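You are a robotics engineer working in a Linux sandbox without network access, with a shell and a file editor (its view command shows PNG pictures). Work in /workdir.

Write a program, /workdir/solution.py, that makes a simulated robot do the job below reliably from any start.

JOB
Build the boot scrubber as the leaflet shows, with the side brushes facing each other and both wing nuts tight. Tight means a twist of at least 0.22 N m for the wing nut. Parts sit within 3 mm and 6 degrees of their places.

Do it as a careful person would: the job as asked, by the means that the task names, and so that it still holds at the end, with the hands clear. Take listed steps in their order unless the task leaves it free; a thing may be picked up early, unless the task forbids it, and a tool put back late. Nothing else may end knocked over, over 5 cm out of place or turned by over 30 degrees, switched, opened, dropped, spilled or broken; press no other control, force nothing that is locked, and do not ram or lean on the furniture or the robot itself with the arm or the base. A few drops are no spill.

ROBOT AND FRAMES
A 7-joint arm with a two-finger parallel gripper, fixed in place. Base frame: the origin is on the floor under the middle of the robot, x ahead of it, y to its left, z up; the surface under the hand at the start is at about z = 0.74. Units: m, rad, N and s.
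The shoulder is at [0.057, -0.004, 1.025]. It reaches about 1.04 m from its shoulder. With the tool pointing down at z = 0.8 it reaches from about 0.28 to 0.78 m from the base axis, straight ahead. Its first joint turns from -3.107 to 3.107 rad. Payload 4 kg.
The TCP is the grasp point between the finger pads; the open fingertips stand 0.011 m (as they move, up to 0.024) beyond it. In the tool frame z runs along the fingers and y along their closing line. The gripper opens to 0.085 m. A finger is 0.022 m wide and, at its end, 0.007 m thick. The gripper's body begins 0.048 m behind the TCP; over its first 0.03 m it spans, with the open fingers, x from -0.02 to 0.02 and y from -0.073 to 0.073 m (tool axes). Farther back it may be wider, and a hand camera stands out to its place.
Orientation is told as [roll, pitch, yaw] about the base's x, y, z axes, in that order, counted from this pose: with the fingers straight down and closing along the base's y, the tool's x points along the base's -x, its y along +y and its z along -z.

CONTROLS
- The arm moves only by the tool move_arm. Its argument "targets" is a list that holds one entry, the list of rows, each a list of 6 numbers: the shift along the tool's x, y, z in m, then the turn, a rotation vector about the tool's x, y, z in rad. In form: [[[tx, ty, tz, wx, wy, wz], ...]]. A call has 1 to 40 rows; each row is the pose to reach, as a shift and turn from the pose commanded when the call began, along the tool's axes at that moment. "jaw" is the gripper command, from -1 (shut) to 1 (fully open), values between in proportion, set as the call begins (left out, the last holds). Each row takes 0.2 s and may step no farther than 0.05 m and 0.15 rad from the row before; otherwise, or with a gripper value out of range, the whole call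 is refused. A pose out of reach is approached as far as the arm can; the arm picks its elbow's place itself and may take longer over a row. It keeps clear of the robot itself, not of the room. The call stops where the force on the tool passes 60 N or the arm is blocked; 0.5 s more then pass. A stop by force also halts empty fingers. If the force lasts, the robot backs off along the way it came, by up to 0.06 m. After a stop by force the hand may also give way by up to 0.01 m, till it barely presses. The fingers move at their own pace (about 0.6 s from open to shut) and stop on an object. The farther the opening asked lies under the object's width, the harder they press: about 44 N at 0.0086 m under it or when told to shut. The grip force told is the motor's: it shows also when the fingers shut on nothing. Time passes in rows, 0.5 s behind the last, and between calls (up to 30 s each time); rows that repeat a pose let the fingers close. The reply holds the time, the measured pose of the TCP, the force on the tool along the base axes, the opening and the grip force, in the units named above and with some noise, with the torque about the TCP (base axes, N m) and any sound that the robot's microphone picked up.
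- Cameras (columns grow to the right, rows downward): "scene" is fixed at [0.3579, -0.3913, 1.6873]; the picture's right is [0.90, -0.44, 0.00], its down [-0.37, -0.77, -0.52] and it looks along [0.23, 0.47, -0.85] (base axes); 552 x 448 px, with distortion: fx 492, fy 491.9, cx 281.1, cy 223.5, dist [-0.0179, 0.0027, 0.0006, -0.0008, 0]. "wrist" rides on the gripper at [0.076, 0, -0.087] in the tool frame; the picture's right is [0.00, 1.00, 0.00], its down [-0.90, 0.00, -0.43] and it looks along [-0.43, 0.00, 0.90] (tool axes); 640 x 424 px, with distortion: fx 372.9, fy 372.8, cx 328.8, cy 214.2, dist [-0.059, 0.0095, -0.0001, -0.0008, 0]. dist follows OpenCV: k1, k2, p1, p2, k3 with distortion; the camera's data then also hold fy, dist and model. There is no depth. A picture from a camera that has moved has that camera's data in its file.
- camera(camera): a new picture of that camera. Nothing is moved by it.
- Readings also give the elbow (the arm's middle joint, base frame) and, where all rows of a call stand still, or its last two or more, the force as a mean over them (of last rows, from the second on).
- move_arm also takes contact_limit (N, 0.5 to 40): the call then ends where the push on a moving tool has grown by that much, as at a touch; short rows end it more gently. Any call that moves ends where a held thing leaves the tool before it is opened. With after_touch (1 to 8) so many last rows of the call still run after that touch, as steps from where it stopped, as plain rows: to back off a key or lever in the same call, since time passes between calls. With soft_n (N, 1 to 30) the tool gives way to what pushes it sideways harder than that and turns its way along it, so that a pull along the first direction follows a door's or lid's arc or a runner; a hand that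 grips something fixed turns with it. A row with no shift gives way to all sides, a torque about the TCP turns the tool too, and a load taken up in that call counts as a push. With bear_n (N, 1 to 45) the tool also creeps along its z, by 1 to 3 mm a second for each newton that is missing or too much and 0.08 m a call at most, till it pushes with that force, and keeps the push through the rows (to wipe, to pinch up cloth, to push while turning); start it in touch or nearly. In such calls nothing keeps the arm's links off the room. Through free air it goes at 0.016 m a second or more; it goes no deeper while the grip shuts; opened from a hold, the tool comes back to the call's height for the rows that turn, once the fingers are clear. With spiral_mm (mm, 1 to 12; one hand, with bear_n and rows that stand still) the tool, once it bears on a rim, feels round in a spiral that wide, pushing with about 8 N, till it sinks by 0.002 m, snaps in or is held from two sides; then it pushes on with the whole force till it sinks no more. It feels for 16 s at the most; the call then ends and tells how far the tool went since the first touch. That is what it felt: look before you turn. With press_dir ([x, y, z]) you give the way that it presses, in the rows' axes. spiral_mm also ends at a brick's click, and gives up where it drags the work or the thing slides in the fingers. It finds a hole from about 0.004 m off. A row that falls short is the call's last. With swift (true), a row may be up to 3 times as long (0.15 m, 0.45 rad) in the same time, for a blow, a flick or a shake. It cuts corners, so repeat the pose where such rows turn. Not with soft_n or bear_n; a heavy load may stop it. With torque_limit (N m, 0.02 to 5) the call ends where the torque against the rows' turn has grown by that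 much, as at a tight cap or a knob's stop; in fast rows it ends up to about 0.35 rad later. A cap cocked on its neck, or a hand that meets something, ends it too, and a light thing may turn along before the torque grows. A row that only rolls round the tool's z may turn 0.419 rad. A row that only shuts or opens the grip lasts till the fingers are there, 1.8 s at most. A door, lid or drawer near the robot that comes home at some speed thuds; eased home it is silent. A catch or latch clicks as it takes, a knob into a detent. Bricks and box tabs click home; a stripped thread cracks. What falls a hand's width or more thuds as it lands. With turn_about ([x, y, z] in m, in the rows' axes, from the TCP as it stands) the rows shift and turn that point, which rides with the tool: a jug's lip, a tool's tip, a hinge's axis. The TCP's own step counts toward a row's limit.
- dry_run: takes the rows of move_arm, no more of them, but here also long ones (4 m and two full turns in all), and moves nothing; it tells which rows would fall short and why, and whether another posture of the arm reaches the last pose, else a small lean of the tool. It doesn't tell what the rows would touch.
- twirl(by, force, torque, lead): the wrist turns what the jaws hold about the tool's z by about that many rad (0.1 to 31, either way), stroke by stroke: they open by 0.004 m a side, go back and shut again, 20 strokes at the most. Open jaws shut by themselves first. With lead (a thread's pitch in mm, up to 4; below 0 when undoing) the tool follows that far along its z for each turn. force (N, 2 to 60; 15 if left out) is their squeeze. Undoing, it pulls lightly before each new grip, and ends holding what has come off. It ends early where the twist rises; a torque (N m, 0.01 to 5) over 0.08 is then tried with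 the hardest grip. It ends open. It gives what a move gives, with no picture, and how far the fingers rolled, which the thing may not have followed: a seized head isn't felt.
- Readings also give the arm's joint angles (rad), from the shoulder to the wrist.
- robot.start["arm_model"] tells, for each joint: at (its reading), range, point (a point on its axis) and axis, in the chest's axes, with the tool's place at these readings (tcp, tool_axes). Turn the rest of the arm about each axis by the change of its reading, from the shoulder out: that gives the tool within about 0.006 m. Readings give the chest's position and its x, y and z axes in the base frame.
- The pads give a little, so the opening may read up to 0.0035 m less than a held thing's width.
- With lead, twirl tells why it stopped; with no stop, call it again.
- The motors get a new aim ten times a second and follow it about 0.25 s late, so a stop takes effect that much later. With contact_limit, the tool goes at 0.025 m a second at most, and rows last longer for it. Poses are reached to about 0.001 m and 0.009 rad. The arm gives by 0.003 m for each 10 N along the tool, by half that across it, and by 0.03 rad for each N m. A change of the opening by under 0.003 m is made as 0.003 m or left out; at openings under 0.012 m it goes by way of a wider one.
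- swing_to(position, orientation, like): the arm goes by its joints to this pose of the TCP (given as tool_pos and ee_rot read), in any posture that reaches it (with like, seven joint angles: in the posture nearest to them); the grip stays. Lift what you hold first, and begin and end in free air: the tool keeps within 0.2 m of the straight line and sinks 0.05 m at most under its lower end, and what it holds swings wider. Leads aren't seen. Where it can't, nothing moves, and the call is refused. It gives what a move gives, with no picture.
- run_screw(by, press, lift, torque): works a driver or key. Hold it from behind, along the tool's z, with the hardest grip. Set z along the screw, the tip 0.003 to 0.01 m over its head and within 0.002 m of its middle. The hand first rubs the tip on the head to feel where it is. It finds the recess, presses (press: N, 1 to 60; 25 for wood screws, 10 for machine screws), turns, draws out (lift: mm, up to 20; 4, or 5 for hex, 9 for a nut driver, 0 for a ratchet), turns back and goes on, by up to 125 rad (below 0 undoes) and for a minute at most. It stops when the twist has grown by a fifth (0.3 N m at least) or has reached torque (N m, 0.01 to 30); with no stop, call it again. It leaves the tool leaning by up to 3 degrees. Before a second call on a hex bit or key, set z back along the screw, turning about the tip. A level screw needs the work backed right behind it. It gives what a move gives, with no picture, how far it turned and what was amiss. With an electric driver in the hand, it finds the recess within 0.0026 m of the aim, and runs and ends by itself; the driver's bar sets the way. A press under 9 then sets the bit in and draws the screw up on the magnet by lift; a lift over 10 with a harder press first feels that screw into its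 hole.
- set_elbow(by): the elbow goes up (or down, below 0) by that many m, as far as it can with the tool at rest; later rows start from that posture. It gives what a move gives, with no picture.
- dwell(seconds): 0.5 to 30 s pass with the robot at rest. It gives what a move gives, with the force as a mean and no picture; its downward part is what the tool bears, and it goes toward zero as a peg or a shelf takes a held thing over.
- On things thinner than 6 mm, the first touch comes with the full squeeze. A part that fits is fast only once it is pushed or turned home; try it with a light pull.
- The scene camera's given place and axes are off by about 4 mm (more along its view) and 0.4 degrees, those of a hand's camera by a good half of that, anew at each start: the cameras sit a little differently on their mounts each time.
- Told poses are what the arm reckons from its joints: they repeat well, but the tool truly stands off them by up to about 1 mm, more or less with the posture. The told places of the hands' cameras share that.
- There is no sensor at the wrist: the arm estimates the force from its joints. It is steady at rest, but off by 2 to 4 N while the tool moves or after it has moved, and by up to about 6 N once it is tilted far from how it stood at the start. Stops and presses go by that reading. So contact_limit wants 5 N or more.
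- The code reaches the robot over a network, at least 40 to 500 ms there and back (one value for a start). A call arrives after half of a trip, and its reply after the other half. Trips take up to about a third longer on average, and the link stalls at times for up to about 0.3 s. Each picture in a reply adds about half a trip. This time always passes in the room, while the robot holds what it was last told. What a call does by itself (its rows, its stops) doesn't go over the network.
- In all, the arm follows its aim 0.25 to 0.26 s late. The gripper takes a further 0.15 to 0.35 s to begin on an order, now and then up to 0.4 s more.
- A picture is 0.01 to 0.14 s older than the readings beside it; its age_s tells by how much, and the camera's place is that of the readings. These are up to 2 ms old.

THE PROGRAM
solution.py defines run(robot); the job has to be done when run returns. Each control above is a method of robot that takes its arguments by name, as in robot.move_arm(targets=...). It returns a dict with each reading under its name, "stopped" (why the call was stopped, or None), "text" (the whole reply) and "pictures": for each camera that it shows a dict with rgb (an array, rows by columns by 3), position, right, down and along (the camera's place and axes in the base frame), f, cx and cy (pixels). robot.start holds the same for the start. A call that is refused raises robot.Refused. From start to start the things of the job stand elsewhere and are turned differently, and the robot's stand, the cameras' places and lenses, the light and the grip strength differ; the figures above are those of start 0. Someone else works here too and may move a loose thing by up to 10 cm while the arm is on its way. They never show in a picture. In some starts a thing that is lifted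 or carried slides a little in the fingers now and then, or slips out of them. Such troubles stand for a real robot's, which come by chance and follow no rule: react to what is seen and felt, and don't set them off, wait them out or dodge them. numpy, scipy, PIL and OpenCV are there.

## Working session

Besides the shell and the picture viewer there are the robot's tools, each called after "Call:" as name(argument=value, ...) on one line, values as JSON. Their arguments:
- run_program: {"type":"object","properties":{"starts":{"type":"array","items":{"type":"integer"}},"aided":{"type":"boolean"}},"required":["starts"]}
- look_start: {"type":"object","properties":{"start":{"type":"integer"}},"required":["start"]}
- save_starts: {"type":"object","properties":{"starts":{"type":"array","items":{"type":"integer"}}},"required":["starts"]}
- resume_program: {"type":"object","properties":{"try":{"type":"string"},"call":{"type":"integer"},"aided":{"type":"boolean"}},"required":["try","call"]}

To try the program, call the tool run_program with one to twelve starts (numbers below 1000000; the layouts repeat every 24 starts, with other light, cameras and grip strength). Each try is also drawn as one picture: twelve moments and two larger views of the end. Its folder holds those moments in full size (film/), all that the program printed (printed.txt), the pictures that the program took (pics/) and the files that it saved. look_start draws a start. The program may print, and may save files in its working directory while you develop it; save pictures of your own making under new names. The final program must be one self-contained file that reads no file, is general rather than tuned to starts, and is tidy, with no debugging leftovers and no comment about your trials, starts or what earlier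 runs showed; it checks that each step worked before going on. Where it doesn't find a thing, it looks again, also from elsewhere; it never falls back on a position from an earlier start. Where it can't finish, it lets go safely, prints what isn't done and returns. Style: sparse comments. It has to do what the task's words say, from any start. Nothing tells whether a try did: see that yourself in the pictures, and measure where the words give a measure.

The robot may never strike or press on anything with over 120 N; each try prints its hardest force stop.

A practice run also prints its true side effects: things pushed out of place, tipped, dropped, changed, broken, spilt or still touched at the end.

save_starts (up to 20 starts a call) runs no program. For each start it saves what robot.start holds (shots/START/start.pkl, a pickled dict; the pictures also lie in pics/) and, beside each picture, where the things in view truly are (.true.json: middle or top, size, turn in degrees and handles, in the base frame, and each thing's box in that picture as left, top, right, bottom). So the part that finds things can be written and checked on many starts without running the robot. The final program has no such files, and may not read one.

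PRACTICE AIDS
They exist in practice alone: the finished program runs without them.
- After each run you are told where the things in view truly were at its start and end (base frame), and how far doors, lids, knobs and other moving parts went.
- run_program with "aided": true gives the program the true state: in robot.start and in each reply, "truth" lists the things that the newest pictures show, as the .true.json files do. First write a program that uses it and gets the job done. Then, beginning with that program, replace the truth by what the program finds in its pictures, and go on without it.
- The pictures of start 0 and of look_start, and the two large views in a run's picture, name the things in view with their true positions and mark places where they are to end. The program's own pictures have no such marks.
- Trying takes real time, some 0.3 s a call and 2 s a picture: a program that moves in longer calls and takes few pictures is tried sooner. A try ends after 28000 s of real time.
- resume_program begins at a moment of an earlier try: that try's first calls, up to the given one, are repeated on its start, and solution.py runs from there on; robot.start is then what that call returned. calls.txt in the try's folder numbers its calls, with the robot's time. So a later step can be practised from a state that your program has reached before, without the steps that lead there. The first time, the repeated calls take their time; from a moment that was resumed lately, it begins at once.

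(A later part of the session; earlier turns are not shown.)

Call:
run_program(starts=[15,21,4,7,9,22,23,1,3,5], aided=true)

```text
start 15: the program ran to its end; ended at 1249 s after 472 calls; force stops 0; side effects: none; picture: runs/017_start15/film.png
truly, at the start (base frame, m): scrubber base middle [0.704, 0.16, 0.795], turned 3.0 degrees; sole brush middle [0.791, 0.394, 0.759], turned 48.0 degrees; riser sleeve middle [0.628, 0.356, 0.76], turned 49.0 degrees; side brush middle [0.784, 0.534, 0.762], turned 101.0 degrees; sole brush middle [0.584, -0.008, 0.759], turned 9.0 degrees; riser sleeve middle [0.6, -0.129, 0.76], turned -176.0 degrees; side brush middle [0.66, -0.236, 0.762], turned -153.0 degrees; wing nut middle [0.53, 0.122, 0.751], turned -24.0 degrees; wing nut middle [0.708, -0.003, 0.751], turned 99.0 degrees
truly, at the end (base frame, m): scrubber base middle [0.63, 0.149, 0.795], turned -2.0 degrees; sole brush middle [0.63, 0.189, 0.771], turned -2.0 degrees; riser sleeve middle [0.722, 0.146, 0.772], turned -38.0 degrees; side brush middle [0.71, 0.146, 0.814], turned -2.0 degrees; sole brush middle [0.628, 0.109, 0.771], turned -2.0 degrees; side brush middle [0.549, 0.151, 0.814], turned 178.0 degrees; wing nut middle [0.538, 0.152, 0.848], turned 45.0 degrees; wing nut middle [0.722, 0.146, 0.848], turned -128.0 degrees; leaflet middle [0.969, 0.115, 0.873], turned -89.0 degrees
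setback: the sole brush slipped out of the fingers
setback: the sole brush slipped out of the fingers
setback: the riser sleeve slipped out of the fingers
setback: the riser sleeve slipped out of the fingers
setback: the side brush slipped out of the fingers
setback: the side brush slipped out of the fingers
The boot scrubber is built and both wing nuts are tight.

start 21: the program ran to its end; ended at 1008 s after 433 calls; force stops 0; side effects: none; picture: runs/017_start21/film.png
truly, at the start (base frame, m): scrubber base middle [0.749, 0.101, 0.795], turned 77.0 degrees; sole brush middle [0.894, 0.434, 0.759], turned -27.0 degrees; riser sleeve middle [0.552, 0.06, 0.76], turned -74.0 degrees; side brush middle [0.623, 0.421, 0.762], turned 156.0 degrees; sole brush middle [0.72, -0.261, 0.759], turned 131.0 degrees; riser sleeve middle [0.674, 0.281, 0.76], turned -106.0 degrees; side brush middle [0.492, -0.079, 0.762], turned 163.0 degrees; wing nut middle [0.699, 0.361, 0.751], turned 90.0 degrees; wing nut middle [0.773, -0.134, 0.751], turned -37.0 degrees
truly, at the end (base frame, m): scrubber base middle [0.715, 0.099, 0.795], turned 94.0 degrees; sole brush middle [0.754, 0.102, 0.771], turned 94.0 degrees; riser sleeve middle [0.721, 0.007, 0.772], turned 16.0 degrees; side brush middle [0.72, 0.019, 0.814], turned -86.0 degrees; sole brush middle [0.675, 0.096, 0.771], turned -86.0 degrees; side brush middle [0.709, 0.179, 0.814], turned 94.0 degrees; wing nut middle [0.708, 0.191, 0.848], turned 49.0 degrees; wing nut middle [0.721, 0.007, 0.848], turned 34.0 degrees; leaflet middle [1.011, 0.036, 0.873], turned -89.0 degrees
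setback: the sole brush slipped out of the fingers
setback: the sole brush slipped out of the fingers
setback: the sole brush slipped out of the fingers
setback: the side brush slipped out of the fingers
setback: the side brush slipped out of the fingers
The boot scrubber is built and both wing nuts are tight.

start 4: the program ran to its end; ended at 1963 s after 803 calls; force stops 0; side effects: none; picture: runs/017_start4/film.png
truly, at the start (base frame, m): scrubber base middle [0.719, 0.135, 0.795], turned -146.0 degrees; sole brush middle [0.637, 0.51, 0.759], turned 77.0 degrees; riser sleeve middle [0.55, 0.274, 0.76], turned 14.0 degrees; side brush middle [0.445, 0.255, 0.762], turned -12.0 degrees; sole brush middle [0.592, -0.15, 0.759], turned 22.0 degrees; riser sleeve middle [0.898, -0.095, 0.76], turned 175.0 degrees; side brush middle [0.522, -0.021, 0.762], turned -178.0 degrees; wing nut middle [0.508, 0.175, 0.751], turned 89.0 degrees; wing nut middle [0.742, -0.225, 0.751], turned -112.0 degrees
truly, at the end (base frame, m): scrubber base middle [0.648, 0.108, 0.795], turned -136.0 degrees; sole brush middle [0.62, 0.137, 0.771], turned 44.0 degrees; riser sleeve middle [0.64, 0.098, 0.762], turned 124.0 degrees; side brush middle [0.445, 0.255, 0.762], turned -12.0 degrees; sole brush middle [0.676, 0.079, 0.771], turned 44.0 degrees; riser sleeve middle [0.898, -0.095, 0.76], turned 175.0 degrees; side brush middle [0.493, 0.009, 0.762], turned 169.0 degrees; wing nut middle [0.508, 0.175, 0.751], turned 89.0 degrees; wing nut middle [0.742, -0.225, 0.751], turned -112.0 degrees
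setback: the fingers did not close on what they should have
setback: the sole brush slipped out of the fingers
setback: the sole brush slipped out of the fingers
setback: the riser sleeve slipped out of the fingers
setback: a riser sleeve is nowhere to be seen
setback: a riser sleeve is nowhere to be seen
setback: a riser sleeve is nowhere to be seen
setback: a riser sleeve is nowhere to be seen
setback: a riser sleeve is nowhere to be seen
setback: no part can be grasped
setback: no part can be grasped
setback: no part can be grasped
setback: no part can be grasped
setback: no part can be grasped
setback: no part can be grasped
setback: no part can be grasped
setback: no part can be grasped
Not done, as no part can be grasped. Still to be fitted: riser sleeve, riser sleeve, side brush, side brush, wing nut, wing nut.

start 7: the program ran to its end; ended at 1213 s after 493 calls; force stops 0; side effects: none; picture: runs/017_start7/film.png
truly, at the start (base frame, m): scrubber base middle [0.436, 0.128, 0.795], turned -103.0 degrees; sole brush middle [0.684, 0.496, 0.759], turned 13.0 degrees; riser sleeve middle [0.59, 0.438, 0.76], turned 177.0 degrees; side brush middle [0.582, 0.611, 0.762], turned -149.0 degrees; sole brush middle [0.668, 0.084, 0.759], turned 153.0 degrees; riser sleeve middle [0.694, 0.18, 0.76], turned -4.0 degrees; side brush middle [0.483, -0.148, 0.762], turned 8.0 degrees; wing nut middle [0.357, 0.36, 0.751], turned -90.0 degrees; wing nut middle [0.624, 0.27, 0.751], turned 149.0 degrees
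truly, at the end (base frame, m): scrubber base middle [0.436, 0.129, 0.795], turned -103.0 degrees; sole brush middle [0.397, 0.138, 0.771], turned -103.0 degrees; side brush middle [0.418, 0.051, 0.814], turned -103.0 degrees; sole brush middle [0.475, 0.12, 0.771], turned -102.0 degrees; side brush middle [0.455, 0.207, 0.814], turned 77.0 degrees; wing nut middle [0.416, 0.039, 0.848], turned -142.0 degrees; wing nut middle [0.457, 0.218, 0.848], turned -111.0 degrees
setback: the fingers did not close on what they should have
setback: the sole brush slipped out of the fingers
setback: the riser sleeve slipped out of the fingers
setback: the riser sleeve slipped out of the fingers
setback: the side brush slipped out of the fingers
setback: the side brush slipped out of the fingers
setback: the wing nut slipped out of the fingers
setback: the wing nut slipped out of the fingers
The boot scrubber is built and both wing nuts are tight.

start 9: the program ran to its end; ended at 362 s after 165 calls; force stops 0; side effects: none; picture: runs/017_start9/film.png
truly, at the start (base frame, m): scrubber base middle [0.62, 0.189, 0.795], turned -84.0 degrees; sole brush middle [0.812, 0.494, 0.759], turned 33.0 degrees; riser sleeve middle [0.487, 0.252, 0.76], turned 28.0 degrees; side brush middle [0.6, 0.577, 0.762], turned 65.0 degrees; sole brush middle [0.646, -0.094, 0.759], turned 83.0 degrees; riser sleeve middle [0.551, -0.001, 0.76], turned 94.0 degrees; side brush middle [0.442, 0.084, 0.762], turned -17.0 degrees; wing nut middle [0.544, 0.409, 0.751], turned 14.0 degrees; wing nut middle [0.42, 0.215, 0.751], turned -153.0 degrees
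truly, at the end (base frame, m): scrubber base middle [0.62, 0.189, 0.795], turned -84.0 degrees; sole brush middle [0.66, 0.193, 0.771], turned 96.0 degrees; riser sleeve middle [0.593, 0.276, 0.772], turned -59.0 degrees; side brush middle [0.6, 0.577, 0.762], turned 65.0 degrees; sole brush middle [0.58, 0.185, 0.771], turned -84.0 degrees; riser sleeve middle [0.551, -0.001, 0.76], turned 94.0 degrees; side brush middle [0.442, 0.084, 0.762], turned -17.0 degrees; wing nut middle [0.542, 0.412, 0.751], turned 8.0 degrees; wing nut middle [0.42, 0.215, 0.751], turned -153.0 degrees
setback: the sole brush slipped out of the fingers
setback: the sole brush slipped out of the fingers
setback: the riser sleeve slipped out of the fingers
setback: no part can be grasped
setback: no part can be grasped
setback: no part can be grasped
setback: no part can be grasped
setback: no part can be grasped
setback: no part can be grasped
setback: no part can be grasped
setback: no part can be grasped
setback: no part can be grasped
setback: no part can be grasped
setback: no part can be grasped
setback: no part can be grasped
setback: no part can be grasped
Not done, as no part can be grasped. Still to be fitted: riser sleeve, riser sleeve, side brush, side brush, wing nut, wing nut.

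start 22: the program ran to its end; ended at 1823 s after 780 calls; force stops 0; side effects: none; picture: runs/017_start22/film.png
truly, at the start (base frame, m): scrubber base middle [0.636, 0.113, 0.795], turned 28.0 degrees; sole brush middle [0.57, 0.343, 0.759], turned -44.0 degrees; riser sleeve middle [0.804, 0.296, 0.76], turned -5.0 degrees; side brush middle [0.628, 0.535, 0.762], turned -12.0 degrees; sole brush middle [0.76, -0.096, 0.759], turned 48.0 degrees; riser sleeve middle [0.625, -0.251, 0.76], turned -28.0 degrees; side brush middle [0.621, -0.095, 0.762], turned 63.0 degrees; wing nut middle [0.517, 0.457, 0.751], turned -32.0 degrees; wing nut middle [0.506, -0.098, 0.751], turned 45.0 degrees
truly, at the end (base frame, m): scrubber base middle [0.636, 0.113, 0.795], turned 28.0 degrees; sole brush middle [0.617, 0.148, 0.771], turned 29.0 degrees; side brush middle [0.565, 0.075, 0.814], turned -152.0 degrees; sole brush middle [0.656, 0.078, 0.771], turned 29.0 degrees; side brush middle [0.707, 0.151, 0.814], turned 29.0 degrees; wing nut middle [0.717, 0.157, 0.848], turned 51.0 degrees; wing nut middle [0.475, -0.236, 0.749], turned 145.0 degrees
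setback: the side brush slipped out of the fingers
setback: the fingers did not close on what they should have
setback: the side brush slipped out of the fingers
setback: the side brush slipped out of the fingers
setback: the side brush slipped out of the fingers
setback: the wing nut slipped out of the fingers
setback: the fingers did not close on what they should have
setback: the fingers did not close on what they should have
setback: the fingers did not close on what they should have
setback: the fingers did not close on what they should have
setback: the fingers did not close on what they should have
setback: the fingers did not close on what they should have
setback: the fingers did not close on what they should have
setback: the fingers did not close on what they should have
setback: the fingers did not close on what they should have
setback: the fingers did not close on what they should have
setback: the fingers did not close on what they should have
setback: the fingers did not close on what they should have
setback: a wing nut cannot be set upright
Not done, as a wing nut cannot be set upright. Still to be fitted: wing nut.

start 23: the program ran to its end; ended at 2380 s after 994 calls; force stops 0; side effects: none; picture: runs/017_start23/film.png
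truly, at the start (base frame, m): scrubber base middle [0.626, 0.057, 0.795], turned 83.0 degrees; sole brush middle [0.497, 0.304, 0.759], turned 42.0 degrees; riser sleeve middle [0.618, 0.272, 0.76], turned 110.0 degrees; side brush middle [0.592, 0.499, 0.762], turned -168.0 degrees; sole brush middle [0.61, -0.17, 0.759], turned 62.0 degrees; riser sleeve middle [0.824, -0.161, 0.76], turned -9.0 degrees; side brush middle [0.416, 0.089, 0.762], turned -166.0 degrees; wing nut middle [0.745, 0.262, 0.751], turned -89.0 degrees; wing nut middle [0.463, 0.205, 0.751], turned -68.0 degrees
truly, at the end (base frame, m): scrubber base middle [0.626, 0.057, 0.795], turned 83.0 degrees; sole brush middle [0.587, 0.062, 0.771], turned 83.0 degrees; side brush middle [0.616, -0.023, 0.814], turned -97.0 degrees; sole brush middle [0.667, 0.052, 0.771], turned 83.0 degrees; riser sleeve middle [0.615, -0.034, 0.772], turned -170.0 degrees; side brush middle [0.637, 0.137, 0.814], turned 82.0 degrees; wing nut middle [0.844, 0.256, 0.754], turned -108.0 degrees; wing nut middle [0.638, 0.148, 0.848], turned -133.0 degrees
setback: the sole brush slipped out of the fingers
setback: the sole brush slipped out of the fingers
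setback: the riser sleeve slipped out of the fingers
setback: the riser sleeve slipped out of the fingers
setback: the side brush slipped out of the fingers
setback: the side brush slipped out of the fingers
setback: the side brush slipped out of the fingers
setback: the fingers did not close on what they should have
setback: the wing nut slipped out of the fingers
setback: a wing nut is nowhere to be seen
setback: a wing nut is nowhere to be seen
setback: a wing nut is nowhere to be seen
setback: a wing nut is nowhere to be seen
setback: a wing nut is nowhere to be seen
setback: a wing nut is nowhere to be seen
setback: a wing nut is nowhere to be seen
setback: a wing nut is nowhere to be seen
setback: a wing nut is nowhere to be seen
setback: a wing nut is nowhere to be seen
setback: a wing nut is nowhere to be seen
setback: a wing nut is nowhere to be seen
Not done, as a wing nut is nowhere to be seen. Still to be fitted: wing nut.

start 1: the program ran to its end; ended at 727 s after 349 calls; force stops 0; side effects: none; picture: runs/017_start1/film.png
truly, at the start (base frame, m): scrubber base middle [0.613, 0.119, 0.795], turned 175.0 degrees; sole brush middle [0.496, 0.463, 0.759], turned -131.0 degrees; riser sleeve middle [0.796, 0.215, 0.76], turned 137.0 degrees; side brush middle [0.405, 0.294, 0.762], turned -123.0 degrees; sole brush middle [0.412, 0.016, 0.759], turned 126.0 degrees; riser sleeve middle [0.786, 0.011, 0.76], turned 63.0 degrees; side brush middle [0.745, -0.197, 0.762], turned -38.0 degrees; wing nut middle [0.505, 0.341, 0.751], turned 123.0 degrees; wing nut middle [0.704, -0.069, 0.751], turned 157.0 degrees
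truly, at the end (base frame, m): scrubber base middle [0.613, 0.119, 0.795], turned 175.0 degrees; sole brush middle [0.617, 0.158, 0.771], turned 175.0 degrees; side brush middle [0.534, 0.125, 0.814], turned 176.0 degrees; sole brush middle [0.609, 0.079, 0.771], turned 175.0 degrees; side brush middle [0.694, 0.112, 0.814], turned -5.0 degrees; wing nut middle [0.5, 0.206, 0.75], turned -126.0 degrees; wing nut middle [0.705, 0.111, 0.848], turned -141.0 degrees
setback: the fingers did not close on what they should have
setback: the riser sleeve slipped out of the fingers
setback: the riser sleeve slipped out of the fingers
setback: the wing nut slipped out of the fingers
setback: the wing nut slipped out of the fingers
setback: no part can be grasped
setback: no part can be grasped
setback: no part can be grasped
setback: no part can be grasped
setback: no part can be grasped
setback: no part can be grasped
setback: no part can be grasped
setback: no part can be grasped
setback: no part can be grasped
setback: no part can be grasped
setback: no part can be grasped
setback: no part can be grasped
Not done, as no part can be grasped. Still to be fitted: wing nut.

start 3: the program ran to its end; ended at 1286 s after 556 calls; force stops 0; side effects: none; picture: runs/017_start3/film.png
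truly, at the start (base frame, m): scrubber base middle [0.648, 0.232, 0.795], turned -79.0 degrees; sole brush middle [0.784, 0.495, 0.759], turned 13.0 degrees; riser sleeve middle [0.538, 0.414, 0.76], turned 168.0 degrees; side brush middle [0.671, 0.586, 0.762], turned 105.0 degrees; sole brush middle [0.649, 0.027, 0.759], turned -116.0 degrees; riser sleeve middle [0.504, 0.144, 0.76], turned 117.0 degrees; side brush middle [0.418, 0.132, 0.762], turned -31.0 degrees; wing nut middle [0.468, 0.365, 0.751], turned 154.0 degrees; wing nut middle [0.307, 0.09, 0.751], turned -163.0 degrees
truly, at the end (base frame, m): scrubber base middle [0.648, 0.232, 0.795], turned -79.0 degrees; sole brush middle [0.688, 0.24, 0.771], turned 101.0 degrees; side brush middle [0.633, 0.312, 0.814], turned 101.0 degrees; sole brush middle [0.609, 0.225, 0.771], turned 101.0 degrees; riser sleeve middle [0.666, 0.142, 0.772], turned -115.0 degrees; side brush middle [0.663, 0.154, 0.814], turned -79.0 degrees; wing nut middle [0.537, 0.649, 0.749], turned 45.0 degrees
setback: the sole brush slipped out of the fingers
setback: the sole brush slipped out of the fingers
setback: the riser sleeve slipped out of the fingers
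setback: the riser sleeve slipped out of the fingers
setback: the riser sleeve slipped out of the fingers
setback: the side brush slipped out of the fingers
setback: the wing nut slipped out of the fingers
setback: the wing nut slipped out of the fingers
setback: the fingers did not close on what they should have
setback: the fingers did not close on what they should have
setback: the fingers did not close on what they should have
setback: the fingers did not close on what they should have
setback: the fingers did not close on what they should have
setback: the fingers did not close on what they should have
setback: the fingers did not close on what they should have
setback: the fingers did not close on what they should have
setback: the fingers did not close on what they should have
setback: the fingers did not close on what they should have
setback: the fingers did not close on what they should have
setback: the fingers did not close on what they should have
Not done, as the fingers did not close on what they should have. Still to be fitted: wing nut.

start 5: the program ran to its end; ended at 279 s after 137 calls; force stops 0; side effects: none; picture: runs/017_start5/film.png
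truly, at the start (base frame, m): scrubber base middle [0.647, 0.062, 0.795], turned 89.0 degrees; sole brush middle [0.678, 0.367, 0.759], turned -40.0 degrees; riser sleeve middle [0.701, 0.239, 0.76], turned -112.0 degrees; side brush middle [0.519, 0.586, 0.762], turned -159.0 degrees; sole brush middle [0.777, 0.22, 0.759], turned 101.0 degrees; riser sleeve middle [0.54, 0.39, 0.76], turned 72.0 degrees; side brush middle [0.457, 0.077, 0.762], turned 28.0 degrees; wing nut middle [0.586, 0.343, 0.751], turned 174.0 degrees; wing nut middle [0.567, -0.11, 0.751], turned 149.0 degrees
truly, at the end (base frame, m): scrubber base middle [0.647, 0.062, 0.795], turned 89.0 degrees; sole brush middle [0.607, 0.064, 0.771], turned 89.0 degrees; riser sleeve middle [0.701, 0.239, 0.76], turned -112.0 degrees; side brush middle [0.519, 0.586, 0.762], turned -159.0 degrees; sole brush middle [0.828, 0.127, 0.759], turned 84.0 degrees; riser sleeve middle [0.54, 0.39, 0.76], turned 72.0 degrees; side brush middle [0.457, 0.077, 0.762], turned 28.0 degrees; wing nut middle [0.586, 0.343, 0.751], turned 174.0 degrees; wing nut middle [0.567, -0.11, 0.751], turned 149.0 degrees
setback: the hand met something on its way in
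setback: the sole brush slipped out of the fingers
setback: the sole brush slipped out of the fingers
setback: no part can be grasped
setback: no part can be grasped
setback: no part can be grasped
setback: no part can be grasped
setback: no part can be grasped
setback: no part can be grasped
setback: no part can be grasped
setback: no part can be grasped
setback: no part can be grasped
setback: no part can be grasped
setback: no part can be grasped
Not done, as no part can be grasped. Still to be fitted: sole brush, riser sleeve, riser sleeve, side brush, side brush, wing nut, wing nut.
```

```bash
cd /workdir; ls; ls dev; cat dev/mk.sh; cat dev/lg.sh; wc -l dev/*.py
```

```text
dev
pics
runs
shots
solution.py
start0
v
a_geom.py
b_see.py
c_arm.py
clean.py
colors.py
d_bench.py
drop_exp.py
e_plan.py
ed.py
f_job.py
fit0.py
lg.sh
lib0.py
meas.py
meas2.py
mk.sh
mont.py
old
reach.py
sheet.py
shots.py
t2.py
t3.py
t4.py
t5.py
t6.py
t7.py
t8.py
t9.py
tsee.py
tv.py
x.npy
z_debug.py
z_log.py
z_stress.py
#!/bin/bash
cd /workdir/dev
cat a_geom.py b_see.py c_arm.py d_bench.py e_plan.py f_job.py > clean.py
if [ "$1" = final ]; then grep -v 'DEBUG.append' clean.py > ../solution.py
elif [ "$1" = stress ]; then (cat clean.py z_debug.py; echo "SEED = ${2:-0}"; cat z_stress.py) > ../solution.py
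else cat clean.py z_debug.py > ../solution.py; fi
python3 -c "
import ast;ast.parse(open('../solution.py').read())"
#!/bin/bash
# short digest of a run's log
grep -E "${2:-SETB|EXAM|DROP|REGR|DRAWN|ADOPT|LOCATE|CLEAR|PLAN (spot|none)|False|END|Error|File}" /workdir/runs/$1/log.txt | python3 -c "
import sys,re
last=None
for l in sys.stdin:
    l=l.strip(); l=re.sub(r' (tyaw \S+|ttilt(?= ))','',l); l=re.sub(r'(\d)\.\d(?=[,\]])',r'\1',l) if 0 else l
    l=l.replace('riser sleeve','sleeve').replace(' brush','').replace('wing nut','nut').replace(', ',',')
    k=l.split(' ',1)[1][:24]
    if k!=last or 'PLAN' not in l: print(l[:${3:-200}])
    last=k"
   256 dev/a_geom.py
   398 dev/b_see.py
   198 dev/c_arm.py
  1628 dev/clean.py
    26 dev/colors.py
   251 dev/d_bench.py
    54 dev/drop_exp.py
   226 dev/e_plan.py
     5 dev/ed.py
   299 dev/f_job.py
    82 dev/fit0.py
    71 dev/lib0.py
    39 dev/meas.py
    22 dev/meas2.py
    16 dev/mont.py
    15 dev/reach.py
    17 dev/sheet.py
    10 dev/shots.py
    19 dev/t2.py
    13 dev/t3.py
     9 dev/t4.py
    12 dev/t5.py
    13 dev/t6.py
    23 dev/t7.py
    17 dev/t8.py
    25 dev/t9.py
    30 dev/tsee.py
    35 dev/tv.py
    78 dev/z_debug.py
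    50 dev/z_log.py
    18 dev/z_stress.py
  3955 total
```

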